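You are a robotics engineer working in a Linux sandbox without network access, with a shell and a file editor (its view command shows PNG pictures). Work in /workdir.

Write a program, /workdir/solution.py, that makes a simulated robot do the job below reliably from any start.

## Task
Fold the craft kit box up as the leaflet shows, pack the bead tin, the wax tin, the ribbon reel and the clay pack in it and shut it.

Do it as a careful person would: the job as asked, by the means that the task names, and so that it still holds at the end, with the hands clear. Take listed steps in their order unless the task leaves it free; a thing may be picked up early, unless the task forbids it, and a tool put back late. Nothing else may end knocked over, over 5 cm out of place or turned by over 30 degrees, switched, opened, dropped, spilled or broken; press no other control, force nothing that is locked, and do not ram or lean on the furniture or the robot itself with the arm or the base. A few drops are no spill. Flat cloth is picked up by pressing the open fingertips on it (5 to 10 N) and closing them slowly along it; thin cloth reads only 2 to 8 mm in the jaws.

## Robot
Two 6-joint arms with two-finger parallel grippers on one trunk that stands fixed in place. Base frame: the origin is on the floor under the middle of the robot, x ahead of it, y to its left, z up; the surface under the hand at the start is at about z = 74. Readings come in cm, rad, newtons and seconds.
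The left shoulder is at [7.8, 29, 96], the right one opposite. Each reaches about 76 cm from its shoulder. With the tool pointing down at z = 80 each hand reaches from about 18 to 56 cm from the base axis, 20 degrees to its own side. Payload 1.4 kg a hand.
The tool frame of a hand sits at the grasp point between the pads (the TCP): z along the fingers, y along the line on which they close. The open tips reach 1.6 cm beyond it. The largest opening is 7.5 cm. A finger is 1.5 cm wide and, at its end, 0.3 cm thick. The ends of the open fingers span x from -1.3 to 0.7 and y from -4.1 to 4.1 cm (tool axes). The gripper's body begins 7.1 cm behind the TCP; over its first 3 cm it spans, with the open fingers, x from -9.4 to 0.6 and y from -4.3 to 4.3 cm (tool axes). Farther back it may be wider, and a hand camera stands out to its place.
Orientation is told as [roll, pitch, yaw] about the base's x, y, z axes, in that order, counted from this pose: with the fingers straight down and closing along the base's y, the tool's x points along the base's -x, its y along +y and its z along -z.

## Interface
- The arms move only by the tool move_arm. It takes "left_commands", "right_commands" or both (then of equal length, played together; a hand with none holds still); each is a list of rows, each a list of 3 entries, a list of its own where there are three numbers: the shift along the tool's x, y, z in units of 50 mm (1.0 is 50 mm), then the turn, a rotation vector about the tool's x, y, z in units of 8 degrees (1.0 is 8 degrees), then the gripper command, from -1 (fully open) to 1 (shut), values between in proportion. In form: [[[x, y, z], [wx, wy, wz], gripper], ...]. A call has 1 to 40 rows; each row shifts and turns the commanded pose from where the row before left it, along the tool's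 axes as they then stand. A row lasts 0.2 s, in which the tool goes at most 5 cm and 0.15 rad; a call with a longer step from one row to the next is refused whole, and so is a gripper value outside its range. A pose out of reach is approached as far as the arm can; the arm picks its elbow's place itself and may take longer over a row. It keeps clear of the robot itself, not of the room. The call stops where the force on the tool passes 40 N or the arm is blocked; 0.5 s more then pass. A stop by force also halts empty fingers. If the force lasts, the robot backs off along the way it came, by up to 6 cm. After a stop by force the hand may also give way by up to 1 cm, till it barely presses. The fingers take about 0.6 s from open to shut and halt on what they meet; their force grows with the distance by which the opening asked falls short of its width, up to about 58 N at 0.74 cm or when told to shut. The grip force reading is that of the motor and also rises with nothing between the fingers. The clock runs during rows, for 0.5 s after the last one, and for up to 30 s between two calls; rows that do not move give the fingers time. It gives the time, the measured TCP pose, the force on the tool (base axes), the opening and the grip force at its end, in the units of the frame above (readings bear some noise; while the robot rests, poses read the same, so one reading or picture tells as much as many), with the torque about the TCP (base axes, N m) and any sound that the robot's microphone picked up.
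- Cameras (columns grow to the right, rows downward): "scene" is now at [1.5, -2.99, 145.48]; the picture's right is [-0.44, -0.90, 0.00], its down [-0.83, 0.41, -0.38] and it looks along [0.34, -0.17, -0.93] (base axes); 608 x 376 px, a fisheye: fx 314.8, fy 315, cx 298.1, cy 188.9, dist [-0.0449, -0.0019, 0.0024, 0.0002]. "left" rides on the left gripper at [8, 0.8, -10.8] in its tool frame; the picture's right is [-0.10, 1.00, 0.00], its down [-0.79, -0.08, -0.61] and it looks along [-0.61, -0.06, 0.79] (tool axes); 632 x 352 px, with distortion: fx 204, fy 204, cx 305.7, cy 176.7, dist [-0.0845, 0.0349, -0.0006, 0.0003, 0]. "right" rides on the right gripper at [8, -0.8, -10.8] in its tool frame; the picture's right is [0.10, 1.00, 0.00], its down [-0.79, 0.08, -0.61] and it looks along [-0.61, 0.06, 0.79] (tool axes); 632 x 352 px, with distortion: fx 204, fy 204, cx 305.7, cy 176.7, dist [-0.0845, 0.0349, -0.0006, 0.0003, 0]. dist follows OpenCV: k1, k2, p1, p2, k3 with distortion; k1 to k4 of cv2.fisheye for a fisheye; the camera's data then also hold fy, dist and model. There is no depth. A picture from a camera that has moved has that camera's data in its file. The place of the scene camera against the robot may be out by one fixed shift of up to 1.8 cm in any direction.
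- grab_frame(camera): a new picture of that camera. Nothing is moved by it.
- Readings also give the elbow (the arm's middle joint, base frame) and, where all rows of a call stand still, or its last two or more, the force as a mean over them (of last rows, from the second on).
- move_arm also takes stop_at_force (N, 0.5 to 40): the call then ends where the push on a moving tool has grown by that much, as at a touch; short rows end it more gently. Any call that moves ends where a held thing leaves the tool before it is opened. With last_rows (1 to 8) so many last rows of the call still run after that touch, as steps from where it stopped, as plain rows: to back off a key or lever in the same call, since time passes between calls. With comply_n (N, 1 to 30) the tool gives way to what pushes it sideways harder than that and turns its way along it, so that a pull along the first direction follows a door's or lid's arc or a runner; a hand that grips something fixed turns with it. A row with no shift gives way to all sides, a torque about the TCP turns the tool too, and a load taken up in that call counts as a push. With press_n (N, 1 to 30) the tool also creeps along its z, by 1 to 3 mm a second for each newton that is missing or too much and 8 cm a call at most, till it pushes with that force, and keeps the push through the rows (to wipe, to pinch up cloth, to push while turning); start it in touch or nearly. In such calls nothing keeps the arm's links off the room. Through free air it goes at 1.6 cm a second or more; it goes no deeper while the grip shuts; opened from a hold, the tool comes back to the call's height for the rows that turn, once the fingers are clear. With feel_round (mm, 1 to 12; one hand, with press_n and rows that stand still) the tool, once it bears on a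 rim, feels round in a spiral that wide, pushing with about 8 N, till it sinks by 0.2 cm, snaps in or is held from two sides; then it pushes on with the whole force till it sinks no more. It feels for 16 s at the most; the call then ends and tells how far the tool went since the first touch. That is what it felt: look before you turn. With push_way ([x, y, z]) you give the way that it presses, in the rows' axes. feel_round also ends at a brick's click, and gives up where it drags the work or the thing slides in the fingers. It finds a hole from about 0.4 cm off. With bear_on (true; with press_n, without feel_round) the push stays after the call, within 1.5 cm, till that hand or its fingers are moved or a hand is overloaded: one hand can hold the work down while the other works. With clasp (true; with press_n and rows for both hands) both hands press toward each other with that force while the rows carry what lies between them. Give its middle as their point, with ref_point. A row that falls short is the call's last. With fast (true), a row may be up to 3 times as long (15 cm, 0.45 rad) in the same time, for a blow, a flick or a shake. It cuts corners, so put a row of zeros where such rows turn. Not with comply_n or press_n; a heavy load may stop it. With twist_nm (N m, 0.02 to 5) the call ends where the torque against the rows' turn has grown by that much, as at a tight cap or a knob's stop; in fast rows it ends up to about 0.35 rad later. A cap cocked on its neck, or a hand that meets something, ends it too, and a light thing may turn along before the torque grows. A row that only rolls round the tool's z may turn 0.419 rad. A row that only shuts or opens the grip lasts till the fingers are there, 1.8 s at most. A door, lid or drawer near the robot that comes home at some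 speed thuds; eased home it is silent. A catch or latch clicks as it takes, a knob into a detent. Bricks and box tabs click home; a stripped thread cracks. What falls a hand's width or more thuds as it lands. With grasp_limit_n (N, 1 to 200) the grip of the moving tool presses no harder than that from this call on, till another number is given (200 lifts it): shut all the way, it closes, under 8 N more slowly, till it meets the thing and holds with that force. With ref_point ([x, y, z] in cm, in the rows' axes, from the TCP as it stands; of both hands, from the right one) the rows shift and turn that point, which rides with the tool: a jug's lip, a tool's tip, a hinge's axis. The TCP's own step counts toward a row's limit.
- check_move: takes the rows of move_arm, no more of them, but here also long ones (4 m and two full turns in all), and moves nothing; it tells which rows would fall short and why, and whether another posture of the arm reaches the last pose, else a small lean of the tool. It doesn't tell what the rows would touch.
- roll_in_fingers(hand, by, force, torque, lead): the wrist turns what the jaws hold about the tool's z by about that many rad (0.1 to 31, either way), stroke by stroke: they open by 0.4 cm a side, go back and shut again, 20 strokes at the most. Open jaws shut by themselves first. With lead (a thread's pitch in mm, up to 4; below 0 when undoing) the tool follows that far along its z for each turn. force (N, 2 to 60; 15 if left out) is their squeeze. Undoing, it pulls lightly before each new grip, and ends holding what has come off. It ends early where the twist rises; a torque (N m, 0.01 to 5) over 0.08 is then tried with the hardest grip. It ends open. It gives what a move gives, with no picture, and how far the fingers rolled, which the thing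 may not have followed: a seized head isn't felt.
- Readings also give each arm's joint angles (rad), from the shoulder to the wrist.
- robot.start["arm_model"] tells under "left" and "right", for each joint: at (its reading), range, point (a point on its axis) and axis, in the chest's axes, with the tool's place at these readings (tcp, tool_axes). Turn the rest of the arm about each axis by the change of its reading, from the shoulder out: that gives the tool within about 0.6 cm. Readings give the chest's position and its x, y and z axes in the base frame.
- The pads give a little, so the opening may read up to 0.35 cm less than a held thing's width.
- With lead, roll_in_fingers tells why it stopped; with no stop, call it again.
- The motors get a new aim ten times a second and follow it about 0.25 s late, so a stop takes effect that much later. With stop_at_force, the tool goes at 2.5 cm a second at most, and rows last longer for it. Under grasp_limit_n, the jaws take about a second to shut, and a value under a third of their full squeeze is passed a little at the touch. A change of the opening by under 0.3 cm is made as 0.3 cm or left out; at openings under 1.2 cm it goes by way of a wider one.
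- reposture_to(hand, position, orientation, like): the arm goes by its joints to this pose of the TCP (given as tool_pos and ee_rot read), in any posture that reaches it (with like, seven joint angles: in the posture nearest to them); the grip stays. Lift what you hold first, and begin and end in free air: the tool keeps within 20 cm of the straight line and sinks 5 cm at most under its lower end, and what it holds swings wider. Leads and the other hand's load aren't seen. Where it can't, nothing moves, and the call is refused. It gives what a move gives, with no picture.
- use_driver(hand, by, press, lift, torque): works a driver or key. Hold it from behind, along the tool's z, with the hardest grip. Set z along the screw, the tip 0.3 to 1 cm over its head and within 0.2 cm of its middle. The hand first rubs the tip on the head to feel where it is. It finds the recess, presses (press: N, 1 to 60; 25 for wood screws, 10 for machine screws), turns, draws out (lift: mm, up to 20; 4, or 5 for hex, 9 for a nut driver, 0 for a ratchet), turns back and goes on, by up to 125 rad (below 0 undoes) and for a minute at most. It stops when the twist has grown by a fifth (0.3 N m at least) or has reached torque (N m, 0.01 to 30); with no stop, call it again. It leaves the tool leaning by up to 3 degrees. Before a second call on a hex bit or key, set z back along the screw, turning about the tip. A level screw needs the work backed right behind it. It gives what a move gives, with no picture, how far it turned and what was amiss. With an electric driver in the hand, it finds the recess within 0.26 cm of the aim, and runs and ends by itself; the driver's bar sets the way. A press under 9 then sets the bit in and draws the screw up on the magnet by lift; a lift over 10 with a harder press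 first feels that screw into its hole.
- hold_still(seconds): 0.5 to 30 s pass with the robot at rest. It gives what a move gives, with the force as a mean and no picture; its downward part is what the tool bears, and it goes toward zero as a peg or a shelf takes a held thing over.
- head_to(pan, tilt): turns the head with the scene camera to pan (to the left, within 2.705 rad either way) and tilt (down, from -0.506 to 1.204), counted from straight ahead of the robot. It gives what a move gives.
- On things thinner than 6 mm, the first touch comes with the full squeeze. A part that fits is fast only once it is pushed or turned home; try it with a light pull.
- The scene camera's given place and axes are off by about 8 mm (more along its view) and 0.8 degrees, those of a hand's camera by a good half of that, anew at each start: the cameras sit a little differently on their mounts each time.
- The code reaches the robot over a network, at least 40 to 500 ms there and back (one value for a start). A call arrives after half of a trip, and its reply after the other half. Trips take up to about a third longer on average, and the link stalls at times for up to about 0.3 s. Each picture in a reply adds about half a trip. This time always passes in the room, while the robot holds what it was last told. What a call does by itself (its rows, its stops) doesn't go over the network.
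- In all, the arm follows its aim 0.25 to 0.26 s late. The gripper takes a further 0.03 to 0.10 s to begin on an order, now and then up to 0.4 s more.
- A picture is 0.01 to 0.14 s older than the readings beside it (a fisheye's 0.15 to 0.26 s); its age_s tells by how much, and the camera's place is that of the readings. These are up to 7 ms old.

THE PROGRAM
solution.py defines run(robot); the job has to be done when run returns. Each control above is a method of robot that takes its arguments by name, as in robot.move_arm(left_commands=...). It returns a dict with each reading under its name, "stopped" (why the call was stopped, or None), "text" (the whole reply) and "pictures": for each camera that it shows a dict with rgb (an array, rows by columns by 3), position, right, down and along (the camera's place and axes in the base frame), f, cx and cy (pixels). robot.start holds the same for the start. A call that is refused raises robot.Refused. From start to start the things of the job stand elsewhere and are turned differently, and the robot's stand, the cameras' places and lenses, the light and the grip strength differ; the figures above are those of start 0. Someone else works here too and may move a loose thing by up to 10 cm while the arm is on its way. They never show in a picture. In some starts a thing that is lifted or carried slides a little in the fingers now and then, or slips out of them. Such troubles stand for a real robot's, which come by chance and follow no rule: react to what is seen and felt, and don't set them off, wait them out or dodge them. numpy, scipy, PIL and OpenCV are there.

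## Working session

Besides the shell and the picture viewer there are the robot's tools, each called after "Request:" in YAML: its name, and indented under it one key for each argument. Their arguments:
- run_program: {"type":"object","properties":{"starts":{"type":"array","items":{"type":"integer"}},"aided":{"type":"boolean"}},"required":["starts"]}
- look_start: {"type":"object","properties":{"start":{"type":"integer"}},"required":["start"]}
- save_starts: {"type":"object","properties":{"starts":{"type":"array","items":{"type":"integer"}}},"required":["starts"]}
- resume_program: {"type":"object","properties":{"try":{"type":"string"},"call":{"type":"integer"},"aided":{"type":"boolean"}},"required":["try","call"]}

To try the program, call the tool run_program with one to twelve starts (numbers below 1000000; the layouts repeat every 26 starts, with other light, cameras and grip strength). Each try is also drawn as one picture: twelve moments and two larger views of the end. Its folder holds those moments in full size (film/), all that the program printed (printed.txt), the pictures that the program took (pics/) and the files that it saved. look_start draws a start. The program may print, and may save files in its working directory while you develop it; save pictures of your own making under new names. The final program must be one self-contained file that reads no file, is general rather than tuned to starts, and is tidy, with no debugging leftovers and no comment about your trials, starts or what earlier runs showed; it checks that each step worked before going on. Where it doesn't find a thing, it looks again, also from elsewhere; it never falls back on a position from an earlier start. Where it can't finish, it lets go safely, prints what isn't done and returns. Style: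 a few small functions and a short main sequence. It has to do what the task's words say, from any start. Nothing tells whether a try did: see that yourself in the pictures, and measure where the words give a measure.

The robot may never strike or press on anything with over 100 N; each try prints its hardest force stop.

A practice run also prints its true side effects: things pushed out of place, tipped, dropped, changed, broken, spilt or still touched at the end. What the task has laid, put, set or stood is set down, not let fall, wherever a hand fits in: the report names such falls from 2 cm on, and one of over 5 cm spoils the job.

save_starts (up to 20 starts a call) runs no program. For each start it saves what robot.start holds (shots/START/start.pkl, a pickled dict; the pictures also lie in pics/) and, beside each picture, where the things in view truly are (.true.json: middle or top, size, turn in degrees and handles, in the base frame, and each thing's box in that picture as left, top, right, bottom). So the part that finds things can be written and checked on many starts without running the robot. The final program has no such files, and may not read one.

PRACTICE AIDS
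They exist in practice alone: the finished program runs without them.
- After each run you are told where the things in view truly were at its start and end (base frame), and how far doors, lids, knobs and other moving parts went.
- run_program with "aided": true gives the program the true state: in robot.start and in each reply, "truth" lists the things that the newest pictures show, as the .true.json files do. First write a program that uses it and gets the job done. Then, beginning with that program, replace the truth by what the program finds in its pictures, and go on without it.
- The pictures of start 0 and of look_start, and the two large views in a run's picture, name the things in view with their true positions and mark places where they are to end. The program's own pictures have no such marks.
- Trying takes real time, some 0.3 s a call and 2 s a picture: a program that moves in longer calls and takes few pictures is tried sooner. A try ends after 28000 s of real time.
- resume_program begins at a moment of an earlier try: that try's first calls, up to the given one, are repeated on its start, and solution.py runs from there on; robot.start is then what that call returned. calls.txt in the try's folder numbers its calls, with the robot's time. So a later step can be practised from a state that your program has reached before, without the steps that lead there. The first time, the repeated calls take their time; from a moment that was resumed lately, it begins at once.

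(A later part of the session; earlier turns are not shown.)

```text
truly, at the start (base frame, cm): craft kit box middle [40.4, 20.2, 74.1], turned -105.0 degrees; bead tin middle [45.9, -11.0, 75.3], turned 173.0 degrees; craft kit box inside top [40.6, 20.2, 74.3], turned -105.0 degrees; wax tin middle [36.4, -9.9, 75.3], turned 173.0 degrees; ribbon reel middle [44.8, -20.5, 75.3], turned 173.0 degrees; clay pack middle [35.3, -19.4, 75.3], turned 173.0 degrees; craft kit box right front ear middle [27.7, 12.2, 74.1], turned to -0.0 degrees (shut 90.0, open 0.0); craft kit box right side middle [37.6, 9.5, 74.1], turned to 0.0 degrees (shut 90.0, open 0.0); craft kit box front wall middle [30.7, 22.8, 74.1], turned to -0.0 degrees (shut 90.0, open 0.0); craft kit box wall top middle [28.1, 23.5, 74.1], turned to -0.0 degrees (shut 90.0, open 0.0); craft kit box inner wall middle [25.5, 24.2, 74.1], turned to 0.0 degrees (shut 90.0, open 0.0); craft kit box right back ear middle [47.3, 6.9, 74.1], turned to 0.0 degrees (shut 90.0, open 0.0); craft kit box back wall middle [50.2, 17.6, 74.1], turned to -0.0 degrees (shut 90.0, open 0.0); craft kit box left front ear middle [33.4, 33.5, 74.1], turned to -0.0 degrees (shut 90.0, open 0.0); craft kit box left side middle [43.3, 30.9, 74.1], turned to 0.0 degrees (shut 90.0, open 0.0); craft kit box left back ear middle [53.0, 28.3, 74.1], turned to 0.0 degrees (shut 90.0, open 0.0)
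truly, at the end (base frame, cm): craft kit box middle [35.5, 13.3, 74.1], turned -166.0 degrees; craft kit box wall top middle [33.7, 20.4, 79.0], turned to 86.4 degrees (shut 90.0, open 0.0); craft kit box front wall middle [33.6, 20.8, 76.6], turned to 89.4 degrees (shut 90.0, open 0.0); craft kit box inner wall middle [33.7, 20.1, 76.6], turned to 92.7 degrees (shut 90.0, open 0.0); craft kit box lid flap middle [33.9, 19.6, 76.4], turned to 85.0 degrees (shut 90.0, open 0.0); craft kit box lid middle [35.6, 12.6, 78.7], turned to 94.7 degrees (shut 90.0, open 0.0); craft kit box right lid wing middle [27.7, 10.9, 76.8], turned to 94.0 degrees (shut 90.0, open 0.0); craft kit box right side middle [27.1, 11.2, 76.6], turned to 89.7 degrees (shut 90.0, open 0.0); craft kit box left side middle [43.9, 15.4, 76.6], turned to 89.7 degrees (shut 90.0, open 0.0); supplies tray middle [40.6, -15.2, 74.5], turned 173.0 degrees; craft kit box right back ear middle [31.5, 4.7, 76.6], turned to 89.4 degrees (shut 90.0, open 0.0); craft kit box back wall middle [37.4, 5.8, 76.6], turned to 87.5 degrees (shut 90.0, open 0.0)
truly, parts that move: craft kit box right front ear turns from 90 (shut) to 0 (open) degrees: -0 at the start, -21.7 to 161.2 on the way, 89.6 at the end; craft kit box right side turns from 90 (shut) to 0 (open) degrees: 0 at the start, 0 to 146.3 on the way, 89.7 at the end; craft kit box front wall turns from 90 (shut) to 0 (open) degrees: -0 at the start, -8.5 to 90.6 on the way, 89.4 at the end; craft kit box wall top turns from 90 (shut) to 0 (open) degrees: -0 at the start, -4 to 96.7 on the way, 86.4 at the end; craft kit box inner wall turns from 90 (shut) to 0 (open) degrees: 0 at the start, -3.3 to 105.6 on the way, 92.7 at the end; craft kit box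 right back ear turns from 90 (shut) to 0 (open) degrees: 0 at the start, -21.9 to 171 on the way, 89.4 at the end; craft kit box back wall turns from 90 (shut) to 0 (open) degrees: -0 at the start, -1.1 to 90.5 on the way, 87.5 at the end; craft kit box left front ear turns from 90 (shut) to 0 (open) degrees: -0 at the start, -1.5 to 157.3 on the way, 89.6 at the end

start 25: the program ran to its end; ended at 1250 s after 606 calls; force stops 0; side effects: none; picture: runs/063_start25/film.png
truly, at the start (base frame, cm): craft kit box middle [29.4, 15.4, 74.1], turned -86.0 degrees; bead tin middle [44.1, -15.4, 75.3], turned 115.0 degrees; craft kit box inside top [29.6, 15.4, 74.3], turned -86.0 degrees; wax tin middle [40.0, -6.8, 75.3], turned 115.0 degrees; ribbon reel middle [35.4, -19.5, 75.3], turned 115.0 degrees; clay pack middle [31.3, -10.8, 75.3], turned 115.0 degrees; craft kit box back wall middle [39.5, 16.1, 74.1], turned to -0.0 degrees (shut 90.0, open 0.0); craft kit box left back ear middle [38.7, 27.1, 74.1], turned to 0.0 degrees (shut 90.0, open 0.0); craft kit box left side middle [28.7, 26.5, 74.1], turned to 0.0 degrees (shut 90.0, open 0.0); supplies tray middle [37.7, -13.1, 74.5], turned 115.0 degrees; craft kit box lid middle [49.0, 16.7, 74.1], turned to -0.0 degrees (shut 90.0, open 0.0); craft kit box right back ear middle [40.1, 5.1, 74.1], turned to 0.0 degrees (shut 90.0, open 0.0); craft kit box right side middle [30.2, 4.4, 74.1], turned to 0.0 degrees (shut 90.0, open 0.0); craft kit box left lid wing middle [48.7, 26.7, 74.1], turned to 0.0 degrees (shut 90.0, open 0.0); craft kit box front wall middle [19.4, 14.8, 74.1], turned to -0.0 degrees (shut 90.0, open 0.0); craft kit box left front ear middle [18.5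, 25.8, 74.1], turned to -0.0 degrees (shut 90.0, open 0.0)
truly, at the end (base frame, cm): craft kit box middle [37.3, 13.4, 74.1], turned -172.0 degrees; craft kit box wall top middle [36.4, 20.7, 79.0], turned to 80.6 degrees (shut 90.0, open 0.0); craft kit box front wall middle [36.3, 21.0, 76.6], turned to 89.5 degrees (shut 90.0, open 0.0); craft kit box inner wall middle [36.4, 20.3, 76.7], turned to 98.5 degrees (shut 90.0, open 0.0); craft kit box lid flap middle [36.5, 19.9, 76.5], turned to 85.2 degrees (shut 90.0, open 0.0); craft kit box lid middle [37.4, 12.7, 78.7], turned to 94.5 degrees (shut 90.0, open 0.0); craft kit box right side middle [28.8, 12.3, 76.6], turned to 89.7 degrees (shut 90.0, open 0.0); craft kit box right lid wing middle [29.3, 11.9, 76.9], turned to 89.6 degrees (shut 90.0, open 0.0); supplies tray middle [37.8, -13.4, 74.5], turned 114.0 degrees; craft kit box left side middle [45.9, 14.6, 76.6], turned to 89.7 degrees (shut 90.0, open 0.0); craft kit box right back ear middle [32.4, 5.4, 76.6], turned to 89.7 degrees (shut 90.0, open 0.0); craft kit box back wall middle [38.4, 5.7, 76.6], turned to 87.5 degrees (shut 90.0, open 0.0)
truly, parts that move: craft kit box back wall turns from 90 (shut) to 0 (open) degrees: -0 at the start, -1 to 90.5 on the way, 87.5 at the end; craft kit box left back ear turns from 90 (shut) to 0 (open) degrees: 0 at the start, -17 to 167.9 on the way, 89.6 at the end; craft kit box left side turns from 90 (shut) to 0 (open) degrees: 0 at the start, 0 to 144.1 on the way, 89.7 at the end; craft kit box lid turns from 90 (shut) to 0 (open) degrees: -0 at the start, -1.8 to 94.5 on the way, 94.5 at the end; craft kit box right back ear turns from 90 (shut) to 0 (open) degrees: 0 at the start, -22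 to 171.8 on the way, 89.7 at the end; craft kit box right side turns from 90 (shut) to 0 (open) degrees: 0 at the start, 0 to 145.6 on the way, 89.7 at the end; craft kit box left lid wing turns from 90 (shut) to 0 (open) degrees: 0 at the start, 0 to 151.2 on the way, 92.6 at the end; craft kit box front wall turns from 90 (shut) to 0 (open) degrees: -0 at the start, -0 to 90.7 on the way, 89.5 at the end

start 0: the program ran to its end; ended at 1452 s after 620 calls; force stops 0; side effects: none; picture: runs/063_start0/film.png
truly, at the start (base frame, cm): craft kit box middle [37.7, 16.8, 74.1], turned -98.0 degrees; bead tin middle [58.1, -12.1, 75.3], turned 171.0 degrees; craft kit box inside top [37.9, 16.8, 74.3], turned -98.0 degrees; wax tin middle [48.6, -10.6, 75.3], turned 171.0 degrees; ribbon reel middle [56.5, -21.6, 75.3], turned 171.0 degrees; clay pack middle [47.0, -20.1, 75.3], turned 171.0 degrees; craft kit box front wall middle [27.7, 18.3, 74.1], turned to -0.0 degrees (shut 90.0, open 0.0); craft kit box wall top middle [25.0, 18.6, 74.1], turned to -0.0 degrees (shut 90.0, open 0.0); craft kit box right front ear middle [26.0, 7.3, 74.1], turned to -0.0 degrees (shut 90.0, open 0.0); craft kit box inner wall middle [22.3, 19.0, 74.1], turned to -0.0 degrees (shut 90.0, open 0.0); craft kit box right side middle [36.2, 5.9, 74.1], turned to 0.0 degrees (shut 90.0, open 0.0); supplies tray middle [52.6, -16.1, 74.5], turned 171.0 degrees; craft kit box left front ear middle [29.1, 29.2, 74.1], turned to -0.0 degrees (shut 90.0, open 0.0); craft kit box left side middle [39.3, 27.8, 74.1], turned to 0.0 degrees (shut 90.0, open 0.0); craft kit box back wall middle [47.7, 15.4, 74.1], turned to -0.0 degrees (shut 90.0, open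 0.0); craft kit box right back ear middle [46.1, 4.5, 74.1], turned to 0.0 degrees (shut 90.0, open 0.0)
truly, at the end (base frame, cm): craft kit box middle [35.2, 8.1, 74.1], turned 11.0 degrees; craft kit box inside top [35.2, 8.2, 74.3], turned 11.0 degrees; craft kit box back wall middle [33.7, 15.7, 76.6], turned to 87.4 degrees (shut 90.0, open 0.0); craft kit box left back ear middle [27.9, 14.1, 76.6], turned to 89.4 degrees (shut 90.0, open 0.0); craft kit box lid middle [35.1, 8.8, 78.9], turned to 93.3 degrees (shut 90.0, open 0.0); craft kit box left lid wing middle [27.1, 6.9, 77.0], turned to 90.4 degrees (shut 90.0, open 0.0); craft kit box left side middle [26.7, 6.4, 76.6], turned to 89.9 degrees (shut 90.0, open 0.0); craft kit box right side middle [43.7, 9.8, 76.6], turned to 89.7 degrees (shut 90.0, open 0.0); craft kit box wall top middle [36.6, 0.9, 79.0], turned to 88.4 degrees (shut 90.0, open 0.0); craft kit box lid flap middle [36.5, 1.7, 76.8], turned to 86.3 degrees (shut 90.0, open 0.0); craft kit box inner wall middle [36.6, 1.2, 76.6], turned to 90.7 degrees (shut 90.0, open 0.0); craft kit box front wall middle [36.7, 0.5, 76.6], turned to 89.4 degrees (shut 90.0, open 0.0); supplies tray middle [53.2, -16.8, 74.5], turned 170.0 degrees; box folding leaflet middle [52.2, 62.2, 87.3], turned -91.0 degrees
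truly, parts that move: craft kit box front wall turns from 90 (shut) to 0 (open) degrees: -0 at the start, -0 to 90.7 on the way, 89.4 at the end; craft kit box wall top turns from 90 (shut) to 0 (open) degrees: -0 at the start, -0.1 to 93.7 on the way, 88.4 at the end; craft kit box right front ear turns from 90 (shut) to 0 (open) degrees: -0 at the start, -18.9 to 165.4 on the way, 89.6 at the end; craft kit box inner wall turns from 90 (shut) to 0 (open) degrees: -0 at the start, -0 to 119.2 on the way, 90.7 at the end; craft kit box right side turns from 90 (shut) to 0 (open) degrees: 0 at the start, 0 to 145.4 on the way, 89.7 at the end; craft kit box left front ear turns from 90 (shut) to 0 (open) degrees: -0 at the start, -12.4 to 158.8 on the way, 89.6 at the end; craft kit box left side turns from 90 (shut) to 0 (open) degrees: 0 at the start, 0 to 141.4 on the way, 89.9 at the end; craft kit box back wall turns from 90 (shut) to 0 (open) degrees: -0 at the start, -0.9 to 90.5 on the way, 87.4 at the end
```

```bash
cd /workdir; cat dev/p2_model.py dev/p4_planning.py
```

```text
# ---------------------------------------------------------------- the box

CARD = 0.3


def across(points):
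    """A panel that is the same on both sides of the blank's middle line."""
    return points + [(u, -v) for u, v in reversed(points)]


# The flat blank: u runs from the front to the lid, v to the left. Each panel: parent, point and axis of its crease, outline.
PANELS = {
    'base': (None, None, None, across([(-7.65, 8.65), (7.65, 8.65)])),
    'front': ('base', (-7.65, 0), (0, 1), across([(-12.45, 8.75), (-7.65, 8.75)])),
    'top': ('front', (-12.45, 0), (0, 1), across([(-13.14, 8.4), (-12.45, 8.4)])),
    'inner': ('top', (-13.14, 0), (0, 1), across([(-17.7, 8.35), (-13.14, 8.35)])),
    'back': ('base', (7.65, 0), (0, -1), across([(7.65, 8.6), (12.45, 8.6)])),
    'lid': ('back', (12.45, 0), (0, -1), across([(12.45, 8.2), (26.75, 8.2)])),
    'tuck': ('lid', (26.75, 0), (0, -1), across([(26.75, 7.5), (30.8, 6.5)])),
}
for s, name in ((1, 'left'), (-1, 'right')):
    for part, parent, point, axis, outline in (
            ('side', 'base', (0, 8.65), (s, 0), [(-7.32, 8.65), (7.32, 8.65), (7.32, 13.45), (-7.32, 13.45)]),
            ('front ear', name + ' side', (-7.32, 0), (0, 1), [(-7.32, 8.9), (-7.32, 13.35), (-12.2, 13.35), (-13.15, 12.4), (-13.15, 8.9)]),
            ('back ear', name + ' side', (7.32, 0), (0, -1), [(7.32, 8.9), (7.32, 13.35), (11.8, 13.35), (12.7, 12.4), (12.7, 8.9)]),
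            ('wing', 'lid', (0, 8.2), (s, 0), [(12.8, 8.2), (14.5, 10.3), (16, 11.5), (17.8, 12.1), (25.1, 12.1), (26.2, 8.2)])):
        PANELS[f'{name} {part}'] = (parent, (point[0], s * point[1]), axis, [(u, s * v) for u, v in outline])


def edge_points():
    """Points along the edges of the flat panels, with the edge's direction and the panel's number."""
    rows = []
    for n, (_, _, _, outline) in enumerate(PANELS.values()):
        corners = np.pad(outline, ((0, 0), (0, 1)))
        for a, b in zip(corners, np.roll(corners, -1, 0)):
            count = max(int(np.linalg.norm(b - a) / 0.55), 1)
            rows += [(*(a + (b - a) * (i + 0.5) / count), *unit(b - a), n) for i in range(count)]
    rows = np.array(rows)
    return rows[:, :3], rows[:, 3:6], rows[:, 6].astype(int)


def lineage(panel):
    return [panel] + lineage(PANELS[panel][0]) if panel else []


SIDES = {1: 'left side', -1: 'right side'}
WALLS = [panel for panel in PANELS if panel != 'base']
EDGES, SPARSE = edge_points(), 7
MIDDLES = np.array([[*np.mean(outline, 0), 0] for _, _, _, outline in PANELS.values()])
HINGES = np.array([[(*(point or (0, 0)), 0), (*(axis or (0, 0)), 0)] for _, point, axis, _ in PANELS.values()])
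MOVED_BY = np.array([[hinge in lineage(panel) for hinge in PANELS] for panel in PANELS])


class Box:
    """Where the box is, how far each crease is folded, and how far its front is tipped up while the lid stays put; in degrees."""

    def __init__(self, x, y, yaw, angles=(), tilt=0.0):
        self.x, self.y, self.yaw, self.tilt = x, y, yaw, tilt
        self.R = turn(2, yaw) @ turn(1, tilt)
        self.origin = vec(x, y, TABLE) + (turn(2, yaw) - self.R) @ vec(7.65, 0, 0)
        self.angles = {**dict.fromkeys(PANELS, 0.0), **dict(angles)}

    def folded(self, tilt=None, **angles):
        return Box(self.x, self.y, self.yaw, {**self.angles, **angles}, self.tilt if tilt is None else tilt)

    def moved(self, x=0.0, y=0.0, yaw=0.0):
        return Box(x, y, yaw, self.angles, self.tilt)

    def changed(self, by):
        return Box(*(getattr(self, k) + by.get(k, 0) for k in ('x', 'y', 'yaw')),
                   {k: a + by.get(k, 0) for k, a in self.angles.items()}, self.tilt + by.get('tilt', 0))

    def rests(self):
        """Once its back is creased, the box rests either on its base or on its lid."""
        slope = self.tilt + self.angles['back']
        return [dict(tilt=0, back=slope), dict(tilt=slope, back=0)] if 15 < slope < 45 else [{}]

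    def frame(self, panel):
        """Turn and shift that take a panel from the flat blank to its place, in the box's axes."""
        parent, point, axis, _ = PANELS[panel]
        if parent is None:
            return np.eye(3), vec(0, 0, CARD / 2)
        R, t = self.frame(parent)
        fold, point = turn(int(axis[0] == 0), sum(axis) * (self.angles[panel] + self.tilt * (panel == 'back'))), vec(*point, 0)
        return R @ fold, t + R @ (point - fold @ point)

    def on(self, panel, u, v, w=0.0):
        R, t = self.frame(panel)
        return R @ vec(u, v, w) + t

    def world(self, p):
        return self.origin + np.asarray(p) @ self.R.T

    def local(self, p):
        return (p - self.origin) @ self.R

    def frames(self):
        """The turns and shifts of all panels in the base frame."""
        R, t = zip(*map(self.frame, PANELS))
        return self.R @ np.array(R), self.world(t)

    def rim(self):
        """Points along the edges of all panels, in the base frame."""
        R, t = self.frames()
        points, _, panel = (part[::SPARSE] for part in EDGES)
        return apply(R[panel], points) + t[panel]

    def distance(self, points, panels=PANELS):
        """How far points are from the nearest of these panels."""
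        points, least = self.local(points), np.inf
        for panel in panels:
            R, t = self.frame(panel)
            outline = np.pad(PANELS[panel][3], ((0, 0), (0, 1)))
            p = (points - t) @ R
            least = np.minimum(least, np.linalg.norm(p - np.clip(p, outline.min(0), outline.max(0)), axis=-1))
        return least - CARD / 2

    def way(self, at, R, width=None, force=(0, 0, 0), off=TIP):
        """A way given in the box's axes."""
        return Way(self.world(at), self.R @ R @ DOWN, off, width, self.R @ vec(*force))


def finger(width, side):
    """The end of one finger in the tool's frame."""
    return TIP + vec(0, side * width / 2, 0)


# Balls that fill the hand, in the tool's frame: x, y, z, radius, and the way that the ball goes as the jaws open.
HAND = np.array([(x, y, -7, 1.9, 0) for x in (-7.5, -4.4, -1.3) for y in (-2.5, 0, 2.5)]
                + [(-4.4, 0, z, 3.2, 0) for z in (-11, -14, -17)] + [(x, 0, -12, r, 0) for x, r in ((1, 1.6), (4, 1.8), (8.7, 2.9))]
                + [(x, s * r, z, r, s) for s in (-1, 1) for x, z, r in (
                    (-0.2, 0.9, 0.4), (-0.2, -1, 0.55), (-1.9, -1, 0.55), (-0.5, -3.3, 1), (-3.4, -3.3, 1), (-1, -5, 1.4), (-5.5, -5, 1.4))])
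FINGER_BALL = 15
RADII = np.concatenate([HAND[:, 3], (3.7, 4.5, 4.7, 3.7, 3.5, 3.3, 5, 6.3, 5.8, 4.5)])


def hand_balls(p, R, width):
    local = HAND[:, :3] + np.multiply.outer(width, HAND[:, 4:] * (0, 0.5, 0))
    return p[..., None, :] + local @ np.swapaxes(R, -1, -2)


def arm_balls(side, q, width):
    """The middles of the balls that fill the hand and the arm at these joint angles."""
    p, R, joints, axes = forward(side, q)
    shoulder, elbow, knuckle, wrist = (joints[..., i:i + 1, :] for i in (1, 2, 3, 4))
    return np.concatenate([hand_balls(p, R, width), wrist + 6.6 * side * axes[..., 4:5, :], (wrist + knuckle) / 2]
                          + [knuckle + (elbow - knuckle) * t for t in (0, 0.2, 0.4, 0.6, 0.8, 1)]
                          + [elbow + (shoulder - elbow) * t for t in (0.25, 0.5)], -2)


def apart(a, b):
    """The least distance between the balls of two arms."""
    return (np.linalg.norm(a[..., :, None, :] - b[..., None, :, :], axis=-1) - RADII[:, None] - RADII).min()


# ---------------------------------------------------------------- the room and the planner

# How far each point of the box's rim may lie beyond the table's edge.
OVERHANG = 2.5 + np.maximum(-7.65 - EDGES[0][::SPARSE, 0], 0)


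def square(half, z):
    return np.array([(s * half, t * half, z) for s, t in ((1, 1), (1, -1), (-1, -1), (-1, 1))])


def put(place, points):
    return points @ turn(2, place[2]).T + vec(*place[:2], 0)


def within(place, points):
    return (points - vec(*place[:2], TABLE)) @ turn(2, place[2])


def find_tray(view, ranges=((25, 75), (-42, 20), (0, 89))):
    """The tray is a dark square with the bright table all round it."""
    ring = lambda half: np.array([a + (b - a) * t for a, b in zip(square(half, TABLE + 0.5), np.roll(square(half, TABLE + 0.5), 1, 0))
                                  for t in np.arange(0, 1, 0.2)])
    light = view.maps[..., 1]
    dark = np.clip(float(np.percentile(light, 70)) - 0.25 - light, -0.25, 0.25) * view.unhidden()
    place, contrast = locate([(view, dark)], ring(9.3), ring(11.7), ranges, (1.5, 1.5, 9))
    return place if contrast > 0.22 else None


def find_leaflet(views, blank):
    """The leaflet leans back and bears rows of pink drawings."""
    face = lambda spots: np.array([(0.45 * up - 9.65, left, TABLE + 0.89 * up) for left, up in spots])
    drawings = [*product((-15.6, -5.2, 5.2, 15.6), (14.5, 23)), *product((-12, -9, 9, 12), (4, 7))]
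    paper = [*product((-20.3, -10.4, 0, 10.4, 20.3), (14.5, 23)), *product((-19, -4, 0, 4, 19), (3, 8)), *product((-15.6, -5.2, 5.2, 15.6), (10.2, 19))]
    layers = [(view, np.maximum(view.pinkness(white=-1), -0.5) * view.unhidden(blank.rim())) for view in views]
    beside = lambda poses: (np.abs((blank.rim()[::2] - poses[:, None]) @ turn(2, poses[:, 2]))[..., :2] > (8, 19.5)).any(-1).all(-1)
    place, contrast = locate(layers, face(drawings), face(paper), [(5, 70), (40, 70), (-30, 70)], (2, 2, 5), beside)
    return place if contrast > 0.3 else None


def find_table(view, blank):
    """How far the bright table is seen to go from the blank towards the robot."""
    points = blank.origin + turn(2, np.arange(100, 281, 5))[:, None, :, 0] * np.arange(8, 40, 0.5)[:, None]
    light, seen = view.sample(points, view.maps[..., 1]), view.clear(points.reshape(-1, 3)).reshape(len(points), -1)
    bright = (light > np.percentile(light[seen], 50) - 0.33) & seen
    return points[np.arange(len(points)), np.maximum(np.cumprod(bright, 1).sum(1) - 4, 0)]


class Room:
    """What the hands and the box have to keep clear of, and the part of the table that is sure to be there."""

    def __init__(self, tray, leaflet, table):
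        self.tray, self.leaflet, self.heap = tray, leaflet, 2.2
        corners = put(tray, square(10.5, 0))
        known = np.vstack([corners, put(leaflet, square(1, 0) * (9.6, 21, 0)), table])
        hull = ConvexHull(np.vstack([known, known + turn(2, leaflet[2]) @ vec(20, 0, 0)])[:, :2])
        self.table, self.wall = hull.equations, min(corners[:, 1].min() - 3, -39)

    def clearance(self, points, tray=True):
        """How far points are from where they must not be."""
        x, y, z = np.moveaxis(points, -1, 0)
        mount = np.hypot(np.maximum(x - MOUNT[0], 0), np.maximum(np.abs(z - MOUNT[1] + 4) - 4, 0)) - 2.2
        a, b, c = np.moveaxis(within(self.leaflet, points), -1, 0)
        leaflet = np.max([0.89 * (-9.65 - a) + 0.45 * c, a - 11, np.abs(b) - 21, c - 26.5], 0) - 2.5
        a, b, c = np.moveaxis(np.abs(within(self.tray, points)), -1, 0)
        supplies = np.max([a - 10.5, b - 10.5, c - self.heap], 0) - 1
        return np.min([mount, leaflet, y - self.wall] + [supplies] * tray, 0)

    def crowding(self, rim):
        return np.maximum(-self.clearance(rim).min(-1), 0)

    def strain(self, rim):
        """How badly a box with this rim is placed: too near to something, or far over the table's edge."""
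        beyond = (rim[..., :2] @ self.table[:, :2].T + self.table[:, 2]).max(-1)
        return 1.5 * self.crowding(rim) + np.where(rim[..., 2] < TABLE + 1, beyond - OVERHANG, 0).max(-1, initial=0)


def carried(way, box, goal):
    return way._replace(at=goal.world(box.local(way.at)), R=goal.R @ box.R.T @ way.R, force=goal.R @ box.R.T @ way.force)


class Plan(namedtuple('Plan', 'cost arm ways notes balls')):
    """One hand's ways for a box at the origin."""

    def at(self, box):
        return [carried(way, Box(0, 0, 0), Box(box.x, box.y, box.yaw)) for way in self.ways]

    def crowded(self, balls=None):
        """The plan made dearer for coming near to the other arm, which has these balls or else is at home."""
        other = self.arm.rig.other(self.arm)
        balls = arm_balls(other.side, other.solve(other.home), OPEN) if balls is None else balls
        return self._replace(cost=self.cost + 15 * max(2.5 - apart(self.balls, balls), 0))


def cheapest(plans):
    return min(plans, key=lambda plan: plan.cost)


class Moves:
    """The alternatives for one hand's part in a step: (cost, ways, notes) for a box at the origin.

    avoid tells how far points are from what the hand must not touch; abreast ways are played along with the other hand's."""

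    def __init__(self, options, avoid=None, tray=True, sides=(1, -1), abreast=False):
        costs, self.ways, self.notes = zip(*options)
        self.at, self.R, self.off, self.width, self.force = (np.array([[way[i] for way in ways] for ways in self.ways]) for i in range(5))
        balls = hand_balls(self.at - apply(self.R, self.off), self.R, self.width)
        low = (balls[..., 2] - HAND[:, 3] - TABLE)[..., HAND[:, 3] > 0.9].min((1, 2))
        self.costs, self.tray, self.sides, self.abreast = costs + 15 * np.maximum(1.5 - low, 0), tray, sides, abreast
        if avoid:
            self.costs += 30 * np.maximum(0.5 - (avoid(balls) - HAND[:, 3]).min((1, 2)), 0)

    def reach(self, arm, places, ways=slice(None)):
        """The joint angles and aims for each place of the box and each alternative, and the cost with the joints' ranges."""
        R, shift = turn(2, places[:, 2])[:, None, None], places[:, None, None] * (1, 1, 0)
        at, R, off, force = apply(R, self.at[:, ways]) + shift, R @ self.R[:, ways], self.off[:, ways], apply(R, self.force[:, ways])
        q, aim = loaded(arm.side, at, R, off, force) if self.force.any() else [inverse(arm.side, at - apply(R, off), R)] * 2
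        spare, stretched = np.minimum(slack(q), slack(aim)).min(2), np.maximum(0.85 - q[..., 2].min(2), 0)
        barred = (spare < 0.02) | (arm.side not in self.sides)
        return q, aim, self.costs + 200 * np.maximum(0.2 - spare, 0) + 50 * stretched + arm.distrust(q) + 1000 * barred

    def estimate(self, arm, places):
        """Roughly the least cost at each of many places, going only by how the shoulder sees the box."""
        x, y = (places[:, :2] - (6, 30 * arm.side)).T
        seen, index = np.unique(np.round([np.hypot(x, y) / 3, (places[:, 2] - np.degrees(np.arctan2(y, x))) / 15]), axis=1, return_inverse=True)
        ahead = np.stack([6 + 3 * seen[0], np.full_like(seen[0], 30 * arm.side), 15 * seen[1]], -1)
        return np.concatenate([self.reach(arm, part, slice(1, None, 2))[2].min(1) for part in np.array_split(ahead, 8) if len(part)])[index.ravel()]

    def plans(self, arm, boxes, room, count=6):
        """The best few for an arm in this room, if the box is at any of these places."""
        q, aim, costs = self.reach(arm, np.array([(box.x, box.y, box.yaw) for box in boxes]))
        likely = np.argsort(costs.max(0))[:10 * count]
        balls = arm_balls(arm.side, np.concatenate([aim, q])[:, likely], self.width[likely])
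        lead = np.linalg.norm(balls[:len(boxes), ..., FINGER_BALL, :] - balls[len(boxes):, ..., FINGER_BALL, :], axis=-1).max((0, 2))
        costs = costs.max(0)[likely] + 20 * np.maximum((RADII - room.clearance(balls, self.tray)).max((0, 2, 3)), 0) + 10 * np.maximum(lead - LEAD, 0)
        return [Plan(costs[i], arm, self.ways[likely[i]], self.notes[likely[i]], balls[:, i]) for i in np.argsort(costs)[:count]]

    def best(self, arms, boxes, room):
        return cheapest(plan.crowded() for arm in arms for plan in self.plans(arm, boxes, room))


def share_out(rig, room, box, parts, helper=None):
    """The cheapest plans for one hand's parts of a step, after that for the other hand's help if any, and their cost."""
    options = []
    for arm in rig.arms:
        ranked = [part.plans(arm, [box], room) for part in parts]
        for aid in helper.plans(rig.other(arm), [box], room) if helper else [None]:
            beside = aid and (aid.balls if helper.abreast else aid.balls[:, -1:])
            plans = [aid] * bool(aid) + [cheapest(plan.crowded(beside) for plan in choice) for choice in ranked]
            options.append((sum(plan.cost for plan in plans), plans))
    return min(options, key=lambda option: option[0])


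def blend(a, b, t):
    return a.moved(a.x + (b.x - a.x) * t, a.y + (b.y - a.y) * t, a.yaw + (b.yaw - a.yaw) * t)


def upright(box):
    return [s for s, side in SIDES.items() if box.angles[side] > 60]


def places(room, box, shapes=()):
    """Places to which the box could be slid, and what that costs; shapes are what it is to be folded into there."""
    turns = np.arange(-180, 181, 10) if upright(box) else np.zeros(1)
    grid = np.array(list(product(np.arange(19, 59, 3.0), np.arange(-9, 34, 3.0), box.yaw + turns)))
    now = vec(box.x, box.y, box.yaw)
    costs = np.linalg.norm((grid - now) * (0.25, 0.25, 0.08), axis=1)
    costs += 6 + 99 * (costs < 0.6) + np.maximum(np.abs(grid[:, 2] - box.yaw) - 100, 0) / 8
    for t, shape in [(1, shape) for shape in (box, *shapes)] + [(t, box) for t in np.arange(0.1, 0.9, 0.11)]:
        there = now + (grid - now) * t
        rims = shape.moved().rim() @ turn(2, -there[:, 2]) + there[:, None] * (1, 1, 0)
        costs += 20 * (room.strain(rims) if t == 1 else np.maximum(room.crowding(rims) - room.crowding(box.rim()), 0))
        grid, costs = grid[costs < 60], costs[costs < 60]
    return grid, costs


def pose(pitch=0, roll=0, yaw=0, heading=0):
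    """The turn of a tool that points down, is spun by yaw, then rolled and pitched forward along a heading."""
    return turn(2, heading) @ turn(1, -pitch) @ turn(0, roll) @ turn(2, yaw)


def lifted(way, z):
    return way._replace(at=vec(*way.at[:2], max(way.at[2], TABLE + z)), force=np.zeros(3))


def wall_grip(box, s, u, pitch, flip, roll, push, tilts):
    """Ways from above a side wall to a pinch on it, on through the tilts that the box may then be given, and to pushing it down."""
    R, leaning = turn(0, -s * roll) @ pose(pitch, yaw=flip), box.folded(**{SIDES[s]: 90 - roll})
    top, at = box.on(SIDES[s], u, s * 13.45), leaning.on(SIDES[s], u, s * 10.95)
    return [box.way(top + 3.5 * R[:, 2], R, 4), box.way(top - R[:, 2], R, 4), box.way(at, R, 3),
            *(box.folded(tilt).way(at, R, 0) for tilt in (box.tilt, *tilts)), box.way(at, R, 0, (0, 0, -push))]


def wall_grips(box, sides, spots=(-2, 2), rolls=(5,), push=0, courses=((0, ()),), shapes=()):
    """courses are (cost, tilts); the hand keeps clear of the rest of the box, also of these shapes that it is folded into meanwhile."""
    options = [(cost + abs(pitch) / 10 + abs(roll - 5) / 5, wall_grip(box, s, u, pitch, flip, roll, push, tilts), (s, 87 - roll, tilts))
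               for s, u, flip, pitch, roll, (cost, tilts) in product(sides, spots, (0, 180), range(-45, 46, 15), rolls, courses)]
    panels = [panel for panel in PANELS if 'side' not in panel and ('ear' not in panel or box.angles[panel] > 30)]
    return Moves(options, lambda balls: np.hstack([box.distance(balls[:, :4], panels)] + [shape.distance(balls[:, -1:], panels) - 0.8 for shape in shapes]))


def handles(box):
    """Ways to get hold of the box in order to slide it: pinching a side that stands, or else pressing on the flat blank."""
    if upright(box):
        return wall_grips(box, upright(box))
    return Moves([(pitch / 10, [box.way(vec(u, 0, z), pose(pitch, heading=heading), 6, (0, 0, -push)) for z, push in ((8, 0), (1.2, 0), (0.3, 9))], None)
                  for u, heading, pitch in product((-2.5, 2.5, 18), range(-180, 180, 20), (0, 15, 30))])


class Job:
    """The robot with what it knows of the box and the room."""

    def __init__(self, robot):
        self.rig = Rig(robot)
        self.sight, self.overfolds = Sight(self.rig), Counter()
        self.room = self.first_view = self.posture = None

    @property
    def box(self):
        return self.sight.box

    def survey(self):
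        """Finds the blank, the tray and the leaflet."""
        self.rig.call('head_to', pan=0.8, tilt=1.0)
        views = [self.sight.view('left'), self.sight.view('scene')]
        for pan, out in ((0.15, 28), (0.3, 22), (0.0, 31)):
            for arm in self.rig.arms:
                arm.anchor()
                arm.go(lifted(arm.way, 20), arm.home._replace(at=vec(29, out * arm.side, TABLE + 24)), step=3)
            self.rig.call('head_to', pan=pan, tilt=1.1)
            scene = self.sight.view('scene')
            views.append(self.sight.view('left'))
            if self.sight.search(scene, views[-1]) and (tray := find_tray(scene)) is not None:
                views = [view.correct(self.sight.errors[CAMERAS[view.camera]]) for view in views + [scene]]
                if (leaflet := find_leaflet(views, self.box)) is not None:
                    self.room, self.first_view = Room(tray, leaflet, find_table(scene, self.box)), scene
                    return
        raise Failed('the blank, the tray or the leaflet was not found')

    def look(self, *arms, scene=True):
        """Brings the belief up to date; where no camera finds the box as expected, looks for it all over the table."""
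        hands = [self.sight.view(arm.name) for arm in arms or self.busy()]
        whole = [self.sight.view('scene')] if scene else []
        if not self.sight.update(hands + whole) and not self.sight.search(*whole or [self.sight.view('scene')], *hands):
            raise Halted('the box is not seen')

    def busy(self):
        return [arm for arm in self.rig.arms if np.linalg.norm(arm.way.at - arm.home.at) > 2]

    def withdraw(self):
        """Lets go and takes the hands up and away; if they are in each other's way, to the side first."""
        for aside in (0, 3, 5, 8):
            for arm in self.busy():
                arm.anchor()
            for arm in self.busy():
                with suppress(Halted):
                    arm.grip(np.clip(arm.width() + 2, 4, OPEN))
                    arm.go(lifted(arm.way._replace(at=arm.way.at + vec(0, aside * arm.side, 0)), 12), step=2)
            for arm in self.busy():
                with suppress(Halted):
                    self.park(arm)

    def blame(self):
        """Makes the next plans keep away from the posture last used."""
        if self.posture:
            arm, q = self.posture
            arm.failures.append(q)
            self.posture = None

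    def complete(self, what, done, work, tries):
        """Works and looks till the box is as it should be."""
        for _ in range(tries):
            try:
                if self.sight.guesses != ({},):
                    self.look()
                if done():
                    return
                before = self.box
                work()
                self.look()
                if all(abs(self.box.angles[panel] - before.angles[panel]) < 6 for panel in PANELS):
                    self.blame()
            except Halted:
                self.blame()
                self.withdraw()
                self.sight.expect(guesses=(*self.sight.guesses, *self.box.rests()), place=1.5)
        if not done():
            raise Failed(what)

    def travel(self, arm, goal, step=4.5, berth=1.2):
        """Takes a hand to a way by its joints, as low over the box and the room as is safe."""
        other = self.rig.other(arm)
        fixed = other.balls()[:, None]

        def route(z, back):
            stops = [arm.here(goal), lifted(arm.here(goal), z), lifted(goal, z), goal]
            if back:
                stops.insert(2, goal._replace(at=vec(30, 20 * arm.side, TABLE + z), R=pose(10, heading=-20 * arm.side) @ DOWN))
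            q = np.clip([arm.solve(way) for way in stops], LOW + 0.02, HIGH - 0.02)
            return np.vstack([np.linspace(a, b, int(np.abs(b - a).max() / 0.1) + 2)[1:] for a, b in zip(q, q[1:])])

        def risk(q):
            balls = arm_balls(arm.side, q, max(goal.width, arm.way.width)) + arm.shift
            near = np.maximum(RADII - np.minimum(self.room.clearance(balls), self.box.distance(balls) - berth), 0).max(1)
            return near.sum() + max(2.5 - apart(balls, fixed), 0) * 10 + 0.03 * len(q)

        q = min((route(z, back) for z in (0, 9, 13, 18, 24) for back in (False, True)[:1 + (z > 9)]), key=risk)
        p, R = forward(arm.side, q)[:2]
        arm.go(*(goal._replace(at=p[i] + arm.shift + R[i] @ goal.off, R=R[i]) for i in range(len(q))), step=step)

    def park(self, *arms):
        for arm in arms:
            if arm in self.busy():
                self.travel(arm, arm.home._replace(width=arm.way.width))

    def approach(self, plan, alone=True, berth=1.2):
        """Brings a hand to its plan's first way and looks at the box from there; gives the ways for where the box is."""
        if alone:
            self.park(self.rig.other(plan.arm))
        self.posture = plan.arm, plan.arm.solve(plan.at(self.box)[1])
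        for _ in range(3):
            before = self.box
            self.travel(plan.arm, plan.at(before)[0], berth=berth)
            self.sight.expect(place=0.15)
            self.look(plan.arm, scene=False)
            if np.abs(self.box.rim() - before.rim()).max() < 2.5:
                break
        return plan.at(self.box)

    def take(self, plan):
        """Gets hold of the box; a side that is pinched comes to stand as the jaws do."""
        *ways, last = self.approach(plan)
        plan.arm.go(*ways[:4], step=1.5, still=2 * (last.width == 0), grasp_limit_n=200)
        if last.width == 0:
            s, angle, _ = plan.notes
            if self.box.angles['front'] < 80:
                self.sight.expect(self.box.folded(**{SIDES[s]: angle}), **{SIDES[s]: 5})
            if plan.arm.width() > 1.5:
                raise Halted('the pinch has missed')
        if last.force.any():
            plan.arm.go(last)

    def let_go(self, arm):
        free = arm.way._replace(force=np.zeros(3))
        opened = free._replace(width=np.clip(arm.width() + 2, 3, OPEN))
        arm.go(free, opened, opened, opened, opened._replace(at=free.at - 6 * free.R[:, 2]), step=1.5)

    def slide(self, plan, goal):
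        self.take(plan)
        start, held = self.box, plan.arm.way
        drag = 0.5 * np.linalg.norm(held.force) * unit(goal.origin - start.origin)
        self.sight.expect(goal, place=1.5)
        plan.arm.go(*(carried(held, start, blend(start, goal, t))._replace(force=held.force + drag) for t in np.linspace(0, 1, 9)), step=1.3)
        self.let_go(plan.arm)
        self.look()

    def first_slide(self, grips, goal):
        """What it costs to take the box to a place with one grip or else two, and the first grip with the place that it leads to."""
        stops = [blend(self.box, goal, t) for t in (0, 0.25, 0.5, 0.75, 1)]
        grip = grips.best(self.rig.arms, stops[::2], self.room)
        if grip.cost < 60:
            return grip.cost / 2, grip, goal
        first, second = (grips.best(self.rig.arms, part, self.room) for part in (stops[:3], stops[2:]))
        return min((grip.cost / 2, grip, goal), (20 + (first.cost + second.cost) / 2, first, stops[2]), key=lambda option: option[0])

    def better_place(self, least, parts, helper, shapes):
        """A grip and a place to slide the box to, such that the slide and the step together cost less than this."""
        box, grips, move = self.box, handles(self.box.moved()), None
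        grid, costs = places(self.room, box, shapes)
        hopes = costs + np.min([sum(part.estimate(arm, grid) for part in parts) + (helper.estimate(self.rig.other(arm), grid) if helper else 0)
                                for arm in self.rig.arms], 0) if len(grid) else costs
        for _ in range(50):
            if not len(grid) or hopes.min() > least - 2:
                break
            i = hopes.argmin()
            goal = box.moved(*grid[i])
            cost = costs[i] + share_out(self.rig, self.room, goal, parts, helper)[0]
            if cost < least:
                effort, *first = self.first_slide(grips, goal)
                cost += effort
                if cost < least:
                    least, move = cost, first
            hopes += 0.5 * np.clip(cost - hopes[i], 0, 40) * np.exp(-np.sum(((grid - grid[i]) / (5, 5, 15)) ** 2, 1))
            hopes[i] = np.inf
        return move

    def arrange(self, *parts, helper=None, shapes=(), content=8):
        """Slides the box to where these parts of a step are done best, if that is worth while; gives their plans."""
        floor = sum(part.costs.min() for part in parts + (helper,) * bool(helper))
        for attempt in range(4):
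            box = self.box
            cost, plans = share_out(self.rig, self.room, box, parts, helper)
            cost += 20 * max([self.room.strain(shape.moved(box.x, box.y, box.yaw).rim()) for shape in shapes], default=0)
            if attempt == 3 or cost < floor + content + 8 * attempt or not (move := self.better_place(cost - 8 * attempt, parts, helper, shapes)):
                break
            self.slide(*move)
        if cost > 120:
            raise Failed('no place was found where the hands can reach the box')
        return plans
```

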